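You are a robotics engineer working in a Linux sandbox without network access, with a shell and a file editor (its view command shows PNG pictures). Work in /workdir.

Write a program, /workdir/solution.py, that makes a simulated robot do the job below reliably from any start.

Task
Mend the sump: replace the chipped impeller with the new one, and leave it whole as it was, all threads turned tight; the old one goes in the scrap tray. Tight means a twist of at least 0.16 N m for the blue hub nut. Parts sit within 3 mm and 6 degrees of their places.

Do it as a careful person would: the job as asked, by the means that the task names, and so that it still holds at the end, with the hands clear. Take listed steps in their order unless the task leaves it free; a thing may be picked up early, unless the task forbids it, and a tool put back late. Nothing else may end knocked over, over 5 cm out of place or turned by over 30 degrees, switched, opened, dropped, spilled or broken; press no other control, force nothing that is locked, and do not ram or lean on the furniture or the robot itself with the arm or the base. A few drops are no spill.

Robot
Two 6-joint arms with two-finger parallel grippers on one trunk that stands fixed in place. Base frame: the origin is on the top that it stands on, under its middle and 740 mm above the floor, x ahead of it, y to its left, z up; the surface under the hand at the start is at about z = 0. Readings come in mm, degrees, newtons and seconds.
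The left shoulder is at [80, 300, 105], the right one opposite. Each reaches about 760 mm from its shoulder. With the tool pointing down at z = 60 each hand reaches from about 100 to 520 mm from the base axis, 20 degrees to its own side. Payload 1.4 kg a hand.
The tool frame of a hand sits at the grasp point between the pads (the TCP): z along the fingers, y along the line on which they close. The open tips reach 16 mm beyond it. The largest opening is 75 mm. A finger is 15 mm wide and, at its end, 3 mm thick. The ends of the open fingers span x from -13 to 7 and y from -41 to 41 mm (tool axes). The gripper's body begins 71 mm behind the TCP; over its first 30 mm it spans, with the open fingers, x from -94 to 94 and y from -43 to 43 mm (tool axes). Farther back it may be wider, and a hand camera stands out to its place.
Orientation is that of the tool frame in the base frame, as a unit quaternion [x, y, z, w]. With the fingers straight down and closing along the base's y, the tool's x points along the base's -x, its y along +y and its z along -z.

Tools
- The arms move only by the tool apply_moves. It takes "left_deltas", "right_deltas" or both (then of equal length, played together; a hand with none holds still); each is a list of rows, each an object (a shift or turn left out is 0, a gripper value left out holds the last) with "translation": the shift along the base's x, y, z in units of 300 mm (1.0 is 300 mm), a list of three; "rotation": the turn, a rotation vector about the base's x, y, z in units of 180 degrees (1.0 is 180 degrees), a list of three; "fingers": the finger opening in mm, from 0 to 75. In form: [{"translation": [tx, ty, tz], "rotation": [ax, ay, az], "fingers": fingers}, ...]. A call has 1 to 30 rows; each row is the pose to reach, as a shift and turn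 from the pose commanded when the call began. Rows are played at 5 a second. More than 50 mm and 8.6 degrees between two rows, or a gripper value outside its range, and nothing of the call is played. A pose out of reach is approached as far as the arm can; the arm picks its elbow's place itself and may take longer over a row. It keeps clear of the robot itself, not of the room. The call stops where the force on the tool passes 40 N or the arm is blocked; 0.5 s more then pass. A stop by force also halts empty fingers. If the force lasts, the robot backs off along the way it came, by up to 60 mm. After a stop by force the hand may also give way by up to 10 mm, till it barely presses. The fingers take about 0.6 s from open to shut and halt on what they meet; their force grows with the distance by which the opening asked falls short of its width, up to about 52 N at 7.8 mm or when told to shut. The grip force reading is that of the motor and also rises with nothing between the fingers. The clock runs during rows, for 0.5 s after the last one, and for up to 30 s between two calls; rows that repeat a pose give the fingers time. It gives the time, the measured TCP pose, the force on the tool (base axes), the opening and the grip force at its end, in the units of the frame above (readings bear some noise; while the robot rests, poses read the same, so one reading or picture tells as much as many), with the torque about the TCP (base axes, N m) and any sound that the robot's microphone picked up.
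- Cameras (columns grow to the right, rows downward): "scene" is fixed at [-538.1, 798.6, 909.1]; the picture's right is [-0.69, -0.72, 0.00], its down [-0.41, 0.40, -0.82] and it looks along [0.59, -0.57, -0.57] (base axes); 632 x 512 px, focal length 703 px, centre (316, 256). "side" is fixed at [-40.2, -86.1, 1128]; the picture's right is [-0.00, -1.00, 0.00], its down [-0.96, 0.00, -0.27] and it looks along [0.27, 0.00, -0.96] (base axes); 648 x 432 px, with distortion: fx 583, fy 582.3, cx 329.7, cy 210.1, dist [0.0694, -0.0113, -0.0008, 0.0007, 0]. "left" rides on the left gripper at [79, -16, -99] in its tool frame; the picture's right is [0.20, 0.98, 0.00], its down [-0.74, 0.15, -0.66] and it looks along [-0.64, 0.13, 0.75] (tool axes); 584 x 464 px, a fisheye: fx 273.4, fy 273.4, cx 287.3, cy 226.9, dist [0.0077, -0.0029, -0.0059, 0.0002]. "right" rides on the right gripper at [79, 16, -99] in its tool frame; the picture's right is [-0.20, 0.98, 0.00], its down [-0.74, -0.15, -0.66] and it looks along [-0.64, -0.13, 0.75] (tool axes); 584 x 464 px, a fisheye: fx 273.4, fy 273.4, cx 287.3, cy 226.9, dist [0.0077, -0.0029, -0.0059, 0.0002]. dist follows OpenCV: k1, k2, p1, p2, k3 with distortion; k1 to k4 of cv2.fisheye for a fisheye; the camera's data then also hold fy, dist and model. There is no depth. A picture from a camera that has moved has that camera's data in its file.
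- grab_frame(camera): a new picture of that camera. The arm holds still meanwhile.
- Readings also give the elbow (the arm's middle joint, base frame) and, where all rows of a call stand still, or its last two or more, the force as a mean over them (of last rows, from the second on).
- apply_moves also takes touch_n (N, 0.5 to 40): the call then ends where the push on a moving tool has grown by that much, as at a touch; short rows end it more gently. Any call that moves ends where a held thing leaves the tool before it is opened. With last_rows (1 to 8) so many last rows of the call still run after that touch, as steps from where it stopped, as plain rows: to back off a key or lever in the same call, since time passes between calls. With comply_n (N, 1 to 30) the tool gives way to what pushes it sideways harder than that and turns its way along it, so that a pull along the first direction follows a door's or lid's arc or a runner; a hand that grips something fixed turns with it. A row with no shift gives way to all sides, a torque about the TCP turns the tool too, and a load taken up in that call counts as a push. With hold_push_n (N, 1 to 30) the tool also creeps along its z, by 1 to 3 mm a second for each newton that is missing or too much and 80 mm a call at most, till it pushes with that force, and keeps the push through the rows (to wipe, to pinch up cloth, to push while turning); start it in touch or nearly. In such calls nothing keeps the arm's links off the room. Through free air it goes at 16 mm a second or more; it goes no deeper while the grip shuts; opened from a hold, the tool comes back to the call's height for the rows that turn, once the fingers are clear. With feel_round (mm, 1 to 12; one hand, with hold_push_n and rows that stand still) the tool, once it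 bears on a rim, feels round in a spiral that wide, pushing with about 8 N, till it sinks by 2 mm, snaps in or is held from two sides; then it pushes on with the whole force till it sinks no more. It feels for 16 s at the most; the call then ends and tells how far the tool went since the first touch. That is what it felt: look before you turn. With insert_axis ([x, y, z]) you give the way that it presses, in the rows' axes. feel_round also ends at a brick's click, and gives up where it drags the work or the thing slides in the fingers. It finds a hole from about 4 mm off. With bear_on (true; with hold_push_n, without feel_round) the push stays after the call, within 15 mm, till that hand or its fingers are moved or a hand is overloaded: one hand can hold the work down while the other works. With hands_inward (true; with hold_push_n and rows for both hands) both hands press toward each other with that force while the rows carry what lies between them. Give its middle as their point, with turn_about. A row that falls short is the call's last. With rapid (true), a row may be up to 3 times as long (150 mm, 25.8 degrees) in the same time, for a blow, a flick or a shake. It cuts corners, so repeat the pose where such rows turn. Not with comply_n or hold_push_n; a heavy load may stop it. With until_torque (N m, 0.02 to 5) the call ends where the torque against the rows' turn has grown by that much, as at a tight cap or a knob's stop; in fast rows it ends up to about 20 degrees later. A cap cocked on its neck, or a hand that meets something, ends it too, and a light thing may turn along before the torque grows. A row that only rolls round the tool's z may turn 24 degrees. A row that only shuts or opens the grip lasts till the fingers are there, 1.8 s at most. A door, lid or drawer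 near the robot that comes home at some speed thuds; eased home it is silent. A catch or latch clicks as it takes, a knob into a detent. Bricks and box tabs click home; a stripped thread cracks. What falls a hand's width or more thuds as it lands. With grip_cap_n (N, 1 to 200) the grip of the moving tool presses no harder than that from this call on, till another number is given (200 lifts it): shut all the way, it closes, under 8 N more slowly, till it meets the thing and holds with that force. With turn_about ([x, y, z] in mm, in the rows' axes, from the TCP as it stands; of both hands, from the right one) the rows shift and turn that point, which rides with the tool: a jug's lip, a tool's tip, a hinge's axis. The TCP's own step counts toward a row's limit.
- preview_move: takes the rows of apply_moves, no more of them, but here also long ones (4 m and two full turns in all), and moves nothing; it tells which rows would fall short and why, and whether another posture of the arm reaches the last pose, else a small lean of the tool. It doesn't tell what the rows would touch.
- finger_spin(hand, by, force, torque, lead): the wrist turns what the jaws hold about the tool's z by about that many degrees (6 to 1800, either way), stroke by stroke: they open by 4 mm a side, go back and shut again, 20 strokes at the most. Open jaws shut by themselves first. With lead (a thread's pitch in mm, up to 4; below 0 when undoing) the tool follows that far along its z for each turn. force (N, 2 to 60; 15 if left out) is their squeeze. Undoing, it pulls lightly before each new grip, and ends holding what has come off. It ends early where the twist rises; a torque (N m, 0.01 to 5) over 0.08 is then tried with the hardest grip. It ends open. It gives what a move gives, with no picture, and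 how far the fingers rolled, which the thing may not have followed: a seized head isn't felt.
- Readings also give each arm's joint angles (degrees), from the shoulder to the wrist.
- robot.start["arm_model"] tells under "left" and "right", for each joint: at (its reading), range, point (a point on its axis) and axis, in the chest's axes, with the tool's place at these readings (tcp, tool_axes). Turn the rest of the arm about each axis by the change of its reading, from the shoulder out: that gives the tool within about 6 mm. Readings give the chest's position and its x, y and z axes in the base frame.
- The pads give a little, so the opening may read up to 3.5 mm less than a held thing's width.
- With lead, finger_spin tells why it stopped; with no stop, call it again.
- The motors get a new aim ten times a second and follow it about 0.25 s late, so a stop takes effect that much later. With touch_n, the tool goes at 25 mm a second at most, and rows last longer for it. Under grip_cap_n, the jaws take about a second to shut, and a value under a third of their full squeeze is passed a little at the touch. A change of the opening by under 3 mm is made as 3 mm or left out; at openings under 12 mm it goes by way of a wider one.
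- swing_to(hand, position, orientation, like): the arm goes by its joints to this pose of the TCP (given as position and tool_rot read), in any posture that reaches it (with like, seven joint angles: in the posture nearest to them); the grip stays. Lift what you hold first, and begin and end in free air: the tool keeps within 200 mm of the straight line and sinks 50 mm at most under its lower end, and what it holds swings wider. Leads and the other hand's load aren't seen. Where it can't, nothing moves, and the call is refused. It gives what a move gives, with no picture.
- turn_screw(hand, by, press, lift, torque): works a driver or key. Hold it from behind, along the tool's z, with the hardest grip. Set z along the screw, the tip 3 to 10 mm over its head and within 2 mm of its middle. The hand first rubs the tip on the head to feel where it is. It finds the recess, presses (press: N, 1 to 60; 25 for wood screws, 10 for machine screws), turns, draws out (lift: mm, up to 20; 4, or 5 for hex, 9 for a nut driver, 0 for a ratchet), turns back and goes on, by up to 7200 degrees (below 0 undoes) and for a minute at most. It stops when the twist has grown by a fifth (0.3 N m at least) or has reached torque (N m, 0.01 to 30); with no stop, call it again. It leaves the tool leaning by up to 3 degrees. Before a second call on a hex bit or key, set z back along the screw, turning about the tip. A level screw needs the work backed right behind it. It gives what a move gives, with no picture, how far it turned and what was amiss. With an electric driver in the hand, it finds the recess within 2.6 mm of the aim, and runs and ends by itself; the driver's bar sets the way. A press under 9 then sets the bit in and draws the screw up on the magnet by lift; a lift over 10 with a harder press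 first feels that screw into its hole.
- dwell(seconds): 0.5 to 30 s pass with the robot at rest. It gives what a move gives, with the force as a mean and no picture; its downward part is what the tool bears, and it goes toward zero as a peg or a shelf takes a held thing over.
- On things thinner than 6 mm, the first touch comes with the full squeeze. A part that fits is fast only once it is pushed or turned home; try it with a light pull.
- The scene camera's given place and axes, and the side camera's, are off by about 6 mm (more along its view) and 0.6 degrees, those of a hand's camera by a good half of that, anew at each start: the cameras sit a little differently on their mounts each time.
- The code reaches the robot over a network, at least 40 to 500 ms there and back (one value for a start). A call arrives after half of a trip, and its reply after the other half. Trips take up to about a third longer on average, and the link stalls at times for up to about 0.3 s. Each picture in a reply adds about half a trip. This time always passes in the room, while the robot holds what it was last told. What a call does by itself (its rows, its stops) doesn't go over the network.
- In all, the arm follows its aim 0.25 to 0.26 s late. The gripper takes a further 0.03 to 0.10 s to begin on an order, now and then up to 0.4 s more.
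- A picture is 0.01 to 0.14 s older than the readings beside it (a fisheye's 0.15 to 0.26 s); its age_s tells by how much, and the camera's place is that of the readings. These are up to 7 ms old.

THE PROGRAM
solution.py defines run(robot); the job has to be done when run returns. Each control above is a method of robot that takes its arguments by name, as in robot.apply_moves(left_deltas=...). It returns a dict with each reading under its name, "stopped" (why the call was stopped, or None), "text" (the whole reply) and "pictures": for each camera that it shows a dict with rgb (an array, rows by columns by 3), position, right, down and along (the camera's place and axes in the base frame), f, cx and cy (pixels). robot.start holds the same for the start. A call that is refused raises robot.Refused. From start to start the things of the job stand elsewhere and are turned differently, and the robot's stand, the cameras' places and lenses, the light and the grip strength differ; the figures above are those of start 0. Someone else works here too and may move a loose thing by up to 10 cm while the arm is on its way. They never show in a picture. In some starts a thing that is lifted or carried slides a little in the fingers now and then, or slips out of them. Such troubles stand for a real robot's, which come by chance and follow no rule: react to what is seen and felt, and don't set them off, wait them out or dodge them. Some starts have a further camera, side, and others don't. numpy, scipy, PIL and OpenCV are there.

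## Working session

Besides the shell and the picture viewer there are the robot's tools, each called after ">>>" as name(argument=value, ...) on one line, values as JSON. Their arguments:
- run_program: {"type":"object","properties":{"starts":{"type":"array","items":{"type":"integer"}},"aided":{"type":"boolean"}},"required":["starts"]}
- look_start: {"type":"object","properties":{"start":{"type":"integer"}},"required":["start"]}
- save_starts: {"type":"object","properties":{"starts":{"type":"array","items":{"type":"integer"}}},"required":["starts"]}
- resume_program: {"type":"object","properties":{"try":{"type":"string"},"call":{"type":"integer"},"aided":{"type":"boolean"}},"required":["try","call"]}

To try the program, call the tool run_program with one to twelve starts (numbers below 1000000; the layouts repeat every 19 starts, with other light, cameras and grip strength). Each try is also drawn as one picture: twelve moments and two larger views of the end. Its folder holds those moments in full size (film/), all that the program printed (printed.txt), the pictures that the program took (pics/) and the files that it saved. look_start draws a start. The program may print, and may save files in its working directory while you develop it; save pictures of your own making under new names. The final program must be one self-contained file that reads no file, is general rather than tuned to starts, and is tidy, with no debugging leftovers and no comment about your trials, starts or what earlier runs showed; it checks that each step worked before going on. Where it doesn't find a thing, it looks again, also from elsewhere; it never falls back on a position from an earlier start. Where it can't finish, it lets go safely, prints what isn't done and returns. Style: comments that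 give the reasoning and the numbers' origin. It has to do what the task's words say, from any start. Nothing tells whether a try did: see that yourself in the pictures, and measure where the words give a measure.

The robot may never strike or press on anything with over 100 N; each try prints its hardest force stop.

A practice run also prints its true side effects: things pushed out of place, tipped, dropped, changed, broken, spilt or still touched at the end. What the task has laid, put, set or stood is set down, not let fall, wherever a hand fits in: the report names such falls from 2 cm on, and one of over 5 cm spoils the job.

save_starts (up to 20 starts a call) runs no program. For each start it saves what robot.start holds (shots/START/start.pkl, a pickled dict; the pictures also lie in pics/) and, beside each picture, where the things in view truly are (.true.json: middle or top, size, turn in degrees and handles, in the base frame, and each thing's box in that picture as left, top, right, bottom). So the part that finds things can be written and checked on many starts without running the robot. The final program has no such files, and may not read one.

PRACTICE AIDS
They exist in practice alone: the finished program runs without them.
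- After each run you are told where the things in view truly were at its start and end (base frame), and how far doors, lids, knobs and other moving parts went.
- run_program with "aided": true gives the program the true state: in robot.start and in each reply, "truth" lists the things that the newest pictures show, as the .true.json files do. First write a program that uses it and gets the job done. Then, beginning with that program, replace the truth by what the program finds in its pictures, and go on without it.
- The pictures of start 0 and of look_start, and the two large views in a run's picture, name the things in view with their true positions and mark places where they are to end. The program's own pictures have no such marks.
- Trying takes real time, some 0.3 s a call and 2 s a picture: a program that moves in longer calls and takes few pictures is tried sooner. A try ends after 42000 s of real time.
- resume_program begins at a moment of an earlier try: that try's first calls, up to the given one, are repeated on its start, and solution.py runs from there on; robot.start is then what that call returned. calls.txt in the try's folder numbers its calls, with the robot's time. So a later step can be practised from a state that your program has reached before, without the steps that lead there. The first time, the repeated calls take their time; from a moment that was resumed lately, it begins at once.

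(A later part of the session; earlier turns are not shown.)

```bash
cd /workdir; ls; wc -l src/*.py
```

```text
__pycache__
dev
pics
runs
shots
solution.py
src
start0
   60 src/dev.py
   35 src/off.py
  143 src/p1_geometry.py
  178 src/p2_vision.py
  130 src/p3_shapes.py
  141 src/p4_bench.py
  306 src/p5_hand.py
   26 src/p6_job.py
 1019 total
```

```bash
cd /workdir/src; cat p1_geometry.py p2_vision.py
```

```text
"""Mend the sump: swap the chipped impeller for the new one and close the sump again.

The nut, the spray arm and the filter screen come off in turn and are set down on bare table, the
impellers are swapped, and the three parts go back.

The arms' readings are some millimetres and degrees off, while the parts fit within a millimetre.
The sump, though, is bolted down square to the robot and its shape is known, so it serves as the
calibration target: every picture that shows it tells where that hand truly is. Hence all places
are given in the sump's frame: the base's axes, with the origin on the table under the sump's post.
Lengths are in mm, angles in degrees, forces in N, and poses are 4 x 4 matrices.
"""
import cv2
import numpy as np
from scipy.spatial.transform import Rotation


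class GiveUp(Exception):
    """The job cannot be finished; the text says why."""


class Mishap(Exception):
    """A step went wrong in a way that another try may mend."""


# ---------------------------------------------------------------------------------------------
# Geometry
# ---------------------------------------------------------------------------------------------

def spin(x=0.0, y=0.0, z=0.0):
    """The rotation matrix of a rotation vector."""
    return cv2.Rodrigues(np.radians([x, y, z]))[0]


def frame(place=(0, 0, 0), axes=np.eye(3)):
    pose = np.eye(4)
    pose[:3, :3], pose[:3, 3] = axes, place
    return pose


def inverse(pose):
    return frame(-pose[:3, 3] @ pose[:3, :3], pose[:3, :3].T)


def placed(pose, points):
    return points @ pose[:3, :3].T + pose[:3, 3]


def raised(pose, height):
    return frame((0, 0, height)) @ pose


def step(old, new):
    """The shift and the rotation vector, as six numbers, that lead from one pose to another."""
    turn = Rotation.from_matrix(new[:3, :3] @ old[:3, :3].T).as_rotvec()
    return np.r_[new[:3, 3] - old[:3, 3], np.degrees(turn)]


def stepped(pose, by, pivot=None):
    """The pose after such a step; it turns about the pivot, else about its own origin."""
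    pivot = pose[:3, 3] if pivot is None else pivot
    turn = spin(*by[3:])
    return frame(pivot + by[:3] - turn @ pivot, turn) @ pose


def wrapped(angle):
    return (angle + 180) % 360 - 180


def yaw_of(pose):
    """The turn about the vertical, read off the y axis, which a hand's tilt leaves level."""
    return np.degrees(np.arctan2(-pose[0, 1], pose[1, 1]))


def slant_of(pose):
    """How far a part's axis is from upright."""
    return np.degrees(np.arccos(np.clip(pose[2, 2], -1, 1)))


def upright(place, yaw=0.0):
    return frame(place, spin(z=yaw))


def pointing(place, yaw, tilt=0.0):
    """A tool pose with the fingers down, tilted about their closing line away from the camera."""
    return frame(place, spin(z=yaw) @ spin(y=180 - tilt))


def heading(angles):
    """Level unit vectors."""
    angles = np.radians(angles)
    return np.stack([np.cos(angles), np.sin(angles), 0 * angles], -1)


def lattice(*ranges):
    return np.stack(np.meshgrid(*ranges, indexing='ij'), -1).reshape(-1, len(ranges))


class Chain:
    """The kinematics of one arm in the base frame, from the model that the robot gives."""

    MOVING = [0, 1, 3, 4, 5, 6]  # the third of the seven joints is a dummy

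    def __init__(self, start, name):
        model = start['arm_model'][name]
        chest = frame(start['chest position'], np.array(start['chest axes']).T)
        self.home = np.array(model['at'])[self.MOVING]
        self.limits = np.array(model['range'])[self.MOVING]
        self.points = placed(chest, np.array(model['point'])[self.MOVING])
        self.axes = np.array(model['axis'])[self.MOVING] @ chest[:3, :3].T
        self.axes /= np.linalg.norm(self.axes, axis=1, keepdims=True)
        u, _, v = np.linalg.svd(np.array(model['tool_axes']).T)
        self.tool = chest @ frame(model['tcp'], u @ v)

    def forward(self, joints):
        """The tool's pose, and its step for each degree of each joint."""
        turn, shift, axes, points = np.eye(3), np.zeros(3), [], []
        for axis, point, angle in zip(self.axes, self.points, joints - self.home):
            axes.append(turn @ axis)
            points.append(turn @ point + shift)
            turn = turn @ spin(*(axis * angle))
            shift = points[-1] - turn @ point
        pose = frame(shift, turn) @ self.tool
        sweep = np.radians(np.cross(axes, pose[:3, 3] - np.array(points)))
        return pose, np.hstack([sweep, axes]).T

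    def backward(self, pose):
        """The joint angles for a pose with the elbow up, or None if there are none."""
        x, y = pose[:2, 3] - self.points[0, :2]
        bearing = np.degrees(np.arctan2(y, x))
        joints = self.home.copy()
        joints[0] = bearing * self.axes[0, 2]
        joints[5] = wrapped(yaw_of(pose) - bearing) * np.sign(self.axes[5, 2])
        scale = np.repeat([1, 4], 3)  # a degree counts as much as 4 mm
        for _ in range(25):
            here, slope = self.forward(joints)
            error, slope = step(here, pose) * scale, slope * scale[:, None]
            if np.abs(error).max() < 0.02:
                return joints
            change = np.linalg.solve(slope.T @ slope + 0.01 * np.eye(6), slope.T @ error)
            joints = joints + change * min(1, 25 / np.abs(change).max())
        return None


# ---------------------------------------------------------------------------------------------
# Seeing: known shapes are laid over the edges in a hand camera's picture
# ---------------------------------------------------------------------------------------------
# A shape is a function that takes the eye's place in the thing's own frame and gives its layers,
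# from the top down. A layer is (edges, solids). Each row of edges holds a point, its tangent, its
# outward direction and the mix of red, green and blue that rises outward across it. Solids are
# convex clouds of points, which hide the layers under them.

DARK = np.array([1, 1, 1]) / 3  # the tones of things, by what sets them off from their ground
BRIGHT = -DARK
BLUE = np.array([1, 0, -1])
BROWN = -BLUE
WHITE = np.array([0, 0, -1])  # white and light grey differ most from wood in their blue
SLATE = np.array([1, 0, 0])  # dark grey differs most from wood in its red
NO_EDGES = np.zeros((0, 12))


def line(start, end, outward, tone, count):
    start, end = np.array(start, float), np.array(end, float)
    points = start + (end - start) * (np.arange(count)[:, None] + 0.5) / count
    rest = np.r_[(end - start) / np.linalg.norm(end - start), outward, tone]
    return np.hstack([points, np.tile(rest, (count, 1))])


def arc(radius, z, tone, count, centre=(0, 0), first=0, last=360):
    angles = first + (last - first) * (np.arange(count) + 0.5) / count
    return np.hstack([heading(angles) * radius + [*centre, z], heading(angles + 90),
                      heading(angles), np.tile(tone, (count, 1))])


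def drum(radius, low, high, tone, count, eye, centre=(0, 0)):
    """The outline of an upright cylinder: the far half of its top, the near half of its foot."""
    x, y = eye[:2] - centre
    near = np.degrees(np.arctan2(y, x))
    half = np.degrees(np.arccos(min(radius / np.hypot(x, y), 1)))
    edges = [arc(radius, high, tone, count // 2, centre, near + half, near + 360 - half),
             arc(radius, low, tone, count // 2, centre, near - half, near + half)]
    for side in heading(np.array([near - half, near + half])):
        edges.append(line(side * radius + [*centre, low], side * radius + [*centre, high],
                          side, tone, 1 + int(count * (high - low) / (9 * radius))))
    return np.vstack(edges)


def rings(*sizes, centre=(0, 0)):
    """A round solid from (radius, height) pairs."""
    return np.vstack([heading(np.arange(0, 360, 15)) * r + [*centre, z] for r, z in sizes])


def sample(image, pixels):
    pixels = np.float32(pixels)
    return cv2.remap(image, pixels[..., 0], pixels[..., 1], cv2.INTER_LINEAR,
                     borderMode=cv2.BORDER_REPLICATE)


class View:
    """A picture from a hand's fisheye camera. Points are given in the camera's own frame."""

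    def __init__(self, picture):
        self.image = cv2.GaussianBlur(np.float32(picture['rgb']), (0, 0), 0.7)
        self.focal = np.array([picture['f'], picture.get('fy', picture['f'])])
        self.middle = np.array([picture['cx'], picture['cy']])
        self.bend = np.r_[picture['dist'][3::-1], 1]
        # The lens's image circle ends a little beyond the picture's sides; outside it is black.
        rows, columns = np.indices(self.image.shape[:2])
        outside = np.hypot(columns - self.middle[0], rows - self.middle[1]) > 0.49 * columns.shape[1]
        self.blind = np.uint8(outside)
        self.blind[:4] = self.blind[-4:] = 1

    def pixels(self, points):
        off_axis = np.hypot(points[..., 0], points[..., 1]) + 1e-9
        angle = np.arctan2(off_axis, points[..., 2])
        reach = angle * np.polyval(self.bend, np.minimum(angle ** 2, 2)) / off_axis
        return points[..., :2] * reach[..., None] * self.focal + self.middle

    def covered(self, mask, solids, pose):
        """The mask with these solids drawn in, and a seam of 3 pixels for blur and error."""
        mask = mask.copy()
        for solid in solids:
            hull = cv2.convexHull(np.int32(np.round(self.pixels(placed(pose, solid)))))
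            cv2.fillConvexPoly(mask, hull, 1)
            cv2.polylines(mask, [hull], True, 1, 6)
        return mask

    def outline(self, shape, pose, mask):
        """The edges of a shape that are in sight: their points, pixels, normals and tones."""
        shown = []
        for edges, solids in shape(inverse(pose)[:3, 3]):
            if len(edges):
                pixels = self.pixels(placed(pose, edges[:, :3]))
                shown.append(edges[sample(mask, pixels[None])[0] == 0])
            mask = self.covered(mask, solids, pose)
        edges = np.vstack(shown)
        points = placed(pose, edges[:, :3])
        pixels = self.pixels(points)
        along, outward = (self.pixels(points + 0.2 * edges[:, k:k + 3] @ pose[:3, :3].T) - pixels
                          for k in (3, 6))
        normals = along[:, ::-1] * [1, -1]
        normals *= (np.sign((normals * outward).sum(1)) / (np.hypot(*along.T) + 1e-9))[:, None]
        return points, pixels, normals, edges[:, 9:]

    def edge_offsets(self, pixels, normals, tones, window):
        """How far along its normal each edge truly lies, and its contrast over one pixel."""
        offsets = np.arange(-window - 1, window + 1.1, 0.5)
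        track = pixels[:, None] + offsets[:, None] * normals[:, None]
        aside = normals[:, None, ::-1] * [1, -1]
        colours = sum(sample(self.image, track + k * aside) for k in (-1, 0, 1)) / 3
        profile = (colours * tones[:, None]).sum(2)
        rise = profile[:, 2:] - profile[:, :-2]
        before, peak, after = rise[:, :-2], rise[:, 1:-1], rise[:, 2:]
        contrast = peak / (colours[:, 2:-2].mean(2) + 8) * ((peak > before) & (peak >= after))
        # Among clear edges the nearest one wins, not the strongest.
        merit = np.minimum(contrast, 0.2) * np.exp(-0.5 * (offsets[2:-2] / window) ** 2)
        best = np.arange(len(merit)), merit.argmax(1)
        curve = np.minimum((before - 2 * peak + after)[best], -1e-6)
        return offsets[2:-2][best[1]] + 0.25 * (before - after)[best] / curve, contrast[best]


class Match:
    """Finds a thing's pose in a view. The eye (camera pose) and the thing share any one frame."""

    def __init__(self, view, eye, shape, pose, mask):
        self.view, self.eye, self.shape, self.pose, self.mask = view, eye, shape, pose, mask
        self.share, self.count, self.weight = 0.0, 0, np.zeros((6, 6))

    def outline(self):
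        points, *rest = self.view.outline(self.shape, inverse(self.eye) @ self.pose, self.mask)
        return placed(self.eye, points), *rest

    def seek(self, steps, pivot, span):
        """Takes that one of the steps after which the edges, span pixels wide, show best."""
        points, _, normals, tones = self.outline()
        if len(points) < 8:
            return self
        thinned = slice(None, None, 1 + len(points) // 150)
        points, normals, tones = points[thinned], normals[thinned], tones[thinned]
        steps = np.pad(steps, ((0, 0), (0, 6 - steps.shape[1])))[:, None]
        tried = points + steps[..., :3] + np.cross(np.radians(steps[..., 3:]), points - pivot)
        pixels = self.view.pixels(placed(inverse(self.eye), tried))
        inner, outer = (sample(self.view.image, pixels + k * span * normals) for k in (-1, 1))
        contrast = ((outer - inner) * tones).sum(2) / ((outer + inner).mean(2) / 2 + 8)
        merit = (np.clip(contrast, -0.3, 0.5) * (sample(self.mask, pixels) == 0)).sum(1)
        self.pose = stepped(self.pose, steps[merit.argmax(), 0], pivot)
        return self

    def fit(self, spread, pivot, windows=(5, 3, 2, 2)):
        """Pulls the outline onto the edges, within ever narrower windows of pixels.

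        spread tells how far each of a step's six numbers may be off beforehand. Afterwards count
        edge points, that share of those in sight, lie within a pixel of an edge, and weight is
        the inverse covariance that the picture alone gives for a step about the pivot.
        """
        first, total, prior = self.pose, np.zeros(6), np.diag(1.0 / np.square(spread))
        for window in windows:
            points, pixels, normals, tones = self.outline()
            if len(points) < 8:
                self.share, self.count = 0.0, 0
                break
            offsets, contrast = self.view.edge_offsets(pixels, normals, tones, window)
            clear = contrast > 0.035
            nudged = self.view.pixels(placed(inverse(self.eye), points + 0.1 * np.eye(3)[:, None]))
            slope = ((nudged - pixels) * normals).sum(2).T / 0.1
            slope = np.hstack([slope, np.radians(np.cross(points - pivot - total[:3], slope))])
            change = np.zeros(6)
            for tolerance in np.array([0.6, 0.35, 0.25, 0.25]) * window:
                # An edge is good to a quarter of a pixel, but neighbours err alike: all the
                # points together count as no more than 40.
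                trust = clear / (1 + ((offsets - slope @ change) / tolerance) ** 2) ** 2
                trust *= min(1, 40 / max(clear.sum(), 1)) / 0.25 ** 2
                self.weight = slope.T @ (slope * trust[:, None])
                change = np.linalg.solve(self.weight + prior,
                                         slope.T @ (trust * offsets) - prior @ total)
            total += change
            self.pose = stepped(first, total, pivot)
            agrees = clear & (np.abs(offsets - slope @ change) < 1)
            self.share, self.count = agrees.mean(), agrees.sum()
        return self
```

```bash
cd /workdir/src; cat p3_shapes.py p4_bench.py
```

```text
# ---------------------------------------------------------------------------------------------
# The things of the job and the hand, as measured in close pictures
# ---------------------------------------------------------------------------------------------

def nut_shape(eye):
    return [(drum(17, 0, 16.9, BLUE, 48, eye), [rings((17, 0), (17, 17), (14, 20))])]


BLADE = [(22, 14), (60, 17.7), (142, 9.5)]  # along the spray arm, and its half width there
BLADE_Z = 3, 13


def spray_arm_shape(eye):
    edges, solids = [], []
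    for end in (-1, 1):
        for (x0, y0), (x1, y1) in zip(BLADE, BLADE[1:]):
            for side in (-1, 1):
                z = BLADE_Z[0] if side * eye[1] > y0 else BLADE_Z[1]
                edges.append(line((end * x0, side * y0, z), (end * x1, side * y1, z),
                                  (0, side, 0), SLATE, (x1 - x0) // 6))
            solids.append(np.array([[end * x, side * y, z] for x, y in ((x0, y0), (x1 + 4, y1))
                                    for side in (-1, 1) for z in BLADE_Z], float))
        edges.append(line((end * 150, -6, 8), (end * 150, 6, 8), (end, 0, 0), SLATE, 3))
    return [(arc(11.7, 20, DARK, 32), [rings((21, 0), (21, 20))]), (np.vstack(edges), solids)]


def screen_shape(eye):
    return [(arc(11.7, 22, DARK, 24), [rings((19, 3), (19, 22))]),
            (arc(82, 2.6, WHITE, 90), [rings((82, 0), (82, 2.6))])]


def impeller_shape(tone):
    def shape(eye):
        return [(NO_EDGES, [rings((8, 2), (8, 22))]),
                (drum(23, 0, 2, tone, 48, eye), [rings((23, 0), (23, 10))])]
    return shape


class Part:
    """A loose part. Its frame lies in the middle of its underside."""

    def __init__(self, name, shape, colour, seat, hub, grip_height, radius, half_length=0):
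        self.name, self.shape, self.colour, self.seat = name, shape, colour, seat
        self.hub = hub  # its width between the pads
        self.grip_height = grip_height  # of the tool's centre over its underside
        self.radius, self.half_length = radius, half_length  # its footprint, a capsule along x
        self.solids = [solid for _, solids in shape(np.array([0, 1, 300])) for solid in solids]
        self.spine = lattice(np.linspace(-half_length, half_length, 1 + half_length // 6), [0], [0])
        rim = rings((radius, 0), (radius * 2 / 3, 0), (radius / 3, 0))
        self.underside = np.vstack([point + rim[::6 if half_length else 1] for point in self.spine])
        self.pose = seat  # where it was last seen
        self.state = 'seated'  # or 'held', 'loose'

    def distance(self, points, pose):
        """How far points are from its footprint when it has this pose."""
        local = placed(inverse(pose), points)
        beyond = np.maximum(np.abs(local[..., 0]) - self.half_length, 0)
        return np.hypot(beyond, local[..., 1]) - self.radius

    def layers_at(self, pose, eye):
        """Its layers in the frame in which it has this pose."""
        layers = []
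        for edges, solids in self.shape(placed(inverse(pose), eye)):
            edges = edges.copy()
            edges[:, :9] = (edges[:, :9].reshape(-1, 3) @ pose[:3, :3].T).reshape(-1, 9)
            edges[:, :3] += pose[:3, 3]
            layers.append((edges, [placed(pose, solid) for solid in solids]))
        return layers


RIM_RADIUS, RIM_TOP = 88.6, 77  # the tub's black rim
POST_RADIUS, POST_TOP = 11, 115  # the post that carries the screen and the spray arm
STUD_RADIUS, STUD_TOP = 6, 127  # the nut's stud on top of it
SHAFT = (0, -46)  # the impeller's shaft
SHAFT_TOP = 59


def sump_layers(eye, closed):
    """The bolted-down sump: its post, the rim with the screen in it or not, the blue plate."""
    post = [rings((POST_RADIUS, 72 if closed else 45), (POST_RADIUS, POST_TOP)),
            rings((STUD_RADIUS, POST_TOP), (STUD_RADIUS, STUD_TOP))]
    rim = [arc(RIM_RADIUS, 75, DARK, 90), arc(82, 74.6, BRIGHT, 90)]
    plate = []
    for out, along in zip(heading(np.arange(0, 360, 90)), heading(np.arange(90, 450, 90))):
        middle = 100 * out + (0, 0, 0 if eye @ out > 100 else 3.5)
        plate.append(line(middle - 96 * along, middle + 96 * along, out, BLUE, 30))
        plate.append(drum(4.5, 3.5, 6.7, BRIGHT, 8, eye, 87.7 * (out + along)[:2]))
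    return [(NO_EDGES, post), (np.vstack(rim), [rings((90, 76), (85, 45), (75, 20))]),
            (np.vstack(plate), [])]


def finger_edges(opening):
    """Straight stretches of the fingers' outline: back, outer side (two) and tip."""
    stretches = [((-45.3, 2.0, -30), (-9.8, -0.2, 9), (0, -1, 0), 14),
                 ((6.4, 7.6, -12), (6.4, 3.5, 11), (0, 1, 0), 8),
                 ((6.3, 24.2, -52), (6.7, 13.1, -26), (0, 1, 0), 8),
                 ((6.3, 0.7, 14.6), (7.0, 2.3, 13.9), (1, 0, 1), 2)]
    pad = np.array([0, opening / 2, 0])
    return np.vstack([line((start + pad) * side, (end + pad) * side, outward * side, DARK, count)
                      for side in np.array([[1, 1, 1], [1, -1, 1]])
                      for start, end, outward, count in stretches])


def hand_solids(opening):
    """The fingers, each in three pieces, and the part of the gripper's body that is in sight."""
    slices = [(14.5, -8, 3), (-12, -29, 8), (-26, -42, 13), (-52, -62, 25), (-71, -62, 25)]
    solids = [np.array([[x, side * (opening / 2 + y), z] for z, back, thick in pair
                        for x, y in ((back, 0), (back, 3), (6.5, thick), (6.5, 0))])
              for side in (-1, 1) for pair in zip(slices, slices[1:])]
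    return solids + [lattice([-94, -40, 12], np.linspace(-50, 50, 5), [-62, -140])]


def hand_points(opening):
    """Points all over the fingers, the face of the gripper's body and the camera."""
    share = np.linspace(0, 1, 5)[:, None, None]
    fingers = [(share * piece[:4] + (1 - share) * piece[4:]).reshape(-1, 3)
               for piece in hand_solids(opening)[:-1]]
    middles = [(points + np.roll(points, 1, 0)) / 2 for points in fingers]
    return np.vstack(fingers + middles + [lattice(np.linspace(-94, 100, 12), [-43, 0, 43], [-71])])


def camera_mount(name):
    """Where a hand's camera is meant to sit, in the tool's frame (from the robot's data)."""
    side = 1 if name == 'left' else -1
    u, _, v = np.linalg.svd([[0.203 * side, -0.7385, -0.643],
                             [0.979, 0.1535 * side, 0.133 * side],
                             [0, -0.6567, 0.754]])
    return frame((79.1, -16.2 * side, -99), u @ v)


# ---------------------------------------------------------------------------------------------
# The bench: where things are, and where there is room
# ---------------------------------------------------------------------------------------------

CELL = 3
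MAP_X, MAP_Y = np.arange(-420, 421, CELL), np.arange(-480, 481, CELL)
MAP = lattice(MAP_X, MAP_Y, [0.0]).reshape(len(MAP_X), len(MAP_Y), 3)
CLUTTER_TOP = 45  # the other jobs' things that lie about are lower than this


def cells(points):
    """The map's rows and columns under these points."""
    return tuple(np.clip(np.int32(np.round((points[..., k] - axis[0]) / CELL)), 0, len(axis) - 1)
                 for k, axis in enumerate((MAP_X, MAP_Y)))


class Ground:
    """A view spread out on the map at some height, with its colours sorted.

    The cameras' colour casts differ, so all is judged against the wood of the table.
    """

    def __init__(self, view, height):
        points = MAP + (0, 0, height)
        pixels = view.pixels(placed(inverse(view.eye), points))
        rays = view.eye[:3, 3] - points
        steep = rays[..., 2] > 0.4 * np.linalg.norm(rays, axis=-1)
        self.seen = steep & (sample(view.mask, pixels) == 0)
        self.rgb = sample(view.image, pixels) + 4

    def having(self, colour, wood):
        red, green, blue = np.moveaxis(np.log(self.rgb / wood), -1, 0)
        warmth, tint, light = red - blue, green - (red + blue) / 2, (red + green + blue) / 3
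        # Against wood, grey has a warmth near -0.5, the nut's blue -2 and brown +0.7.
        grey = (warmth < -0.22) & (warmth > -1.1) & (np.abs(tint) < 0.15)
        return self.seen & {
            'wood': (np.abs(warmth) < 0.22) & (np.abs(tint) < 0.1) & (light > -0.8),
            'white': grey & (light > -0.55),
            'slate': grey & (light < -0.45),
            'blue': (warmth < -1.3) & (blue > -0.5),
            'brown': (warmth > 0.35) & (tint > -0.2),
            'red': (warmth > 0.3) & (tint < -0.35)}[colour]


def spot_in(views, thing, height=0, near=None, within=1e3):
    """The pose in which a thing's footprint, bordered by other colours, shows best; or None."""
    best, found = 0.55, None
    span = np.arange(-1, 1.001, CELL / (thing.half_length + thing.radius + 24))
    patch = lattice(span, span, [0]).reshape(len(span), len(span), 3) / (span[1] - span[0]) * CELL
    allowed = True if near is None else np.linalg.norm((MAP - near)[..., :2], axis=-1) < within
    for view in views:
        ground = Ground(view, height + 8)
        layers = np.float32([ground.having(thing.colour, view.wood), ground.seen])
        for yaw in range(0, 180, 5) if thing.half_length else [0]:
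            distance = thing.distance(patch, upright((0, 0, 0), yaw))
            (inside, inside_seen), (border, border_seen) = (
                [cv2.filter2D(layer, -1, np.float32(zone / zone.sum()), borderType=0)
                 for layer in layers] for zone in (distance < -2, (distance > 6) & (distance < 20)))
            # What is out of sight counts half against the thing.
            merit = inside + 0.5 * (1 - inside_seen) - border / (border_seen + 0.01)
            merit *= allowed & (inside_seen > 0.6) & (border_seen > 0.4)
            if merit.max() > best:
                # The best cells form a plateau; its middle is the place.
                peak = MAP.reshape(-1, 3)[merit.argmax()]
                top = (merit > merit.max() - 0.03) & (np.linalg.norm(MAP - peak, axis=-1) < 25)
                best, found = merit.max(), upright(MAP[top].mean(0) + (0, 0, height), yaw)
    return found


class Bench:
    """The robot's newest readings, and all that is known of the things before it."""

    def __init__(self, robot):
        self.robot, self.reply = robot, robot.start
        # At these grip heights the fingertips, 14.5 mm further down, stay 4 mm or more over
        # the table, the screen's disc, the spray arm under the nut and an impeller's vanes.
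        self.nut = Part('hub nut', nut_shape, 'blue', upright((0, 0, 115)), 33, 21, 17)
        self.arm = Part('spray arm', spray_arm_shape, 'slate', upright((0, 0, 94), -90),
                        41.3, 20, 18, half_length=132)
        self.screen = Part('filter screen', screen_shape, 'white', upright((0, 0, 72)), 37, 23, 82)
        self.old = Part('chipped impeller', impeller_shape(BROWN), 'brown', upright((*SHAFT, 47)),
                        14.8, 26, 23)
        self.new = Part('new impeller', impeller_shape(WHITE), 'white', self.old.seat, 14.8, 26, 23)
        self.tray = Part('scrap tray', lambda eye: [], 'red', None, 0, 0, 50, half_length=10)
        self.new.pose, self.new.state, self.tray.state = None, 'loose', 'loose'
        self.stack = [self.nut, self.arm, self.screen]
        self.parts = self.stack + [self.old, self.new, self.tray]
        self.columns = []  # the robot's mast and the arms' feet, as (place, radius)
        self.clutter = np.full(MAP.shape[:2], 1e3)  # the distance to anything but bare table
        self.far_edge = np.full(len(MAP_Y), 1e3)

    def call(self, control, **arguments):
        self.reply = getattr(self.robot, control)(**arguments)
        return self.reply

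    def heard(self, sound):
        return any(row.startswith('heard') and sound in row
                   for row in self.reply['text'].splitlines())

    def shape(self, eye):
        """The sump as it stands now. Parts that have play only hide things."""
        layers = [(NO_EDGES, solids) for part in self.stack[:2] if part.state == 'seated'
                  for _, solids in part.layers_at(part.pose, eye)]
        return layers + sump_layers(eye, closed=self.screen.state == 'seated')

    def chart(self, views):
        """Maps the bare table: whatever looked like wood from somewhere."""
        bare = np.any([Ground(view, 0).having('wood', view.wood) for view in views], 0)
        bare = cv2.medianBlur(np.uint8(bare), 3) > 0
        # Behind the last bare cell of each row stands the leaflet or the wall.
        self.far_edge = np.maximum((bare * MAP[..., 0]).max(0), 110)
        # The sump and the job's own parts are reckoned with by their shapes instead.
        bare |= np.abs(MAP).max(-1) < 112
        for part in self.parts:
            if part.state == 'loose' and part.pose is not None and part is not self.tray:
                bare |= part.distance(MAP, part.pose) < 15
        self.clutter = CELL * cv2.distanceTransform(np.uint8(bare), cv2.DIST_L2, 5)

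    def room(self, points, without=()):
        """How far each point is from the things on the bench (but for the table itself)."""
        x, y, z = np.moveaxis(points, -1, 0)
        out = np.hypot(x, y)
        rows, columns = cells(points)
        # Each thing is given by the distance from its footprint and by its height.
        things = [(self.clutter[rows, columns], CLUTTER_TOP),
                  (np.maximum(np.abs(x), np.abs(y)) - 100, 7),  # the plate with its bolts
                  (out - RIM_RADIUS, 46), (np.abs(out - 85) - 4, RIM_TOP),  # the tub
                  (np.hypot(x, y + SHAFT[1]) - 21, 68),  # the debris cup
                  (out - POST_RADIUS, POST_TOP), (out - STUD_RADIUS, STUD_TOP)]
        things += [(part.distance(points, part.pose), part.pose[2, 3] + 22) for part in self.parts
                   if part.state != 'held' and part.pose is not None and part not in without]
        # The leaflet leans back by 20 degrees.
        leaflet = (self.far_edge[columns] - x) * 0.94 + z * 0.34
        return np.min([np.maximum(aside, z - top) for aside, top in things] + [leaflet], 0)

    def robot_room(self, points):
        """How far points are from the robot's columns. It keeps only its own hands off them."""
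        return np.min([np.linalg.norm(points[..., :2] - place[:2], axis=-1) - radius
                       for place, radius in self.columns] + [points[..., 0] * 0 + 1e3], 0)
```

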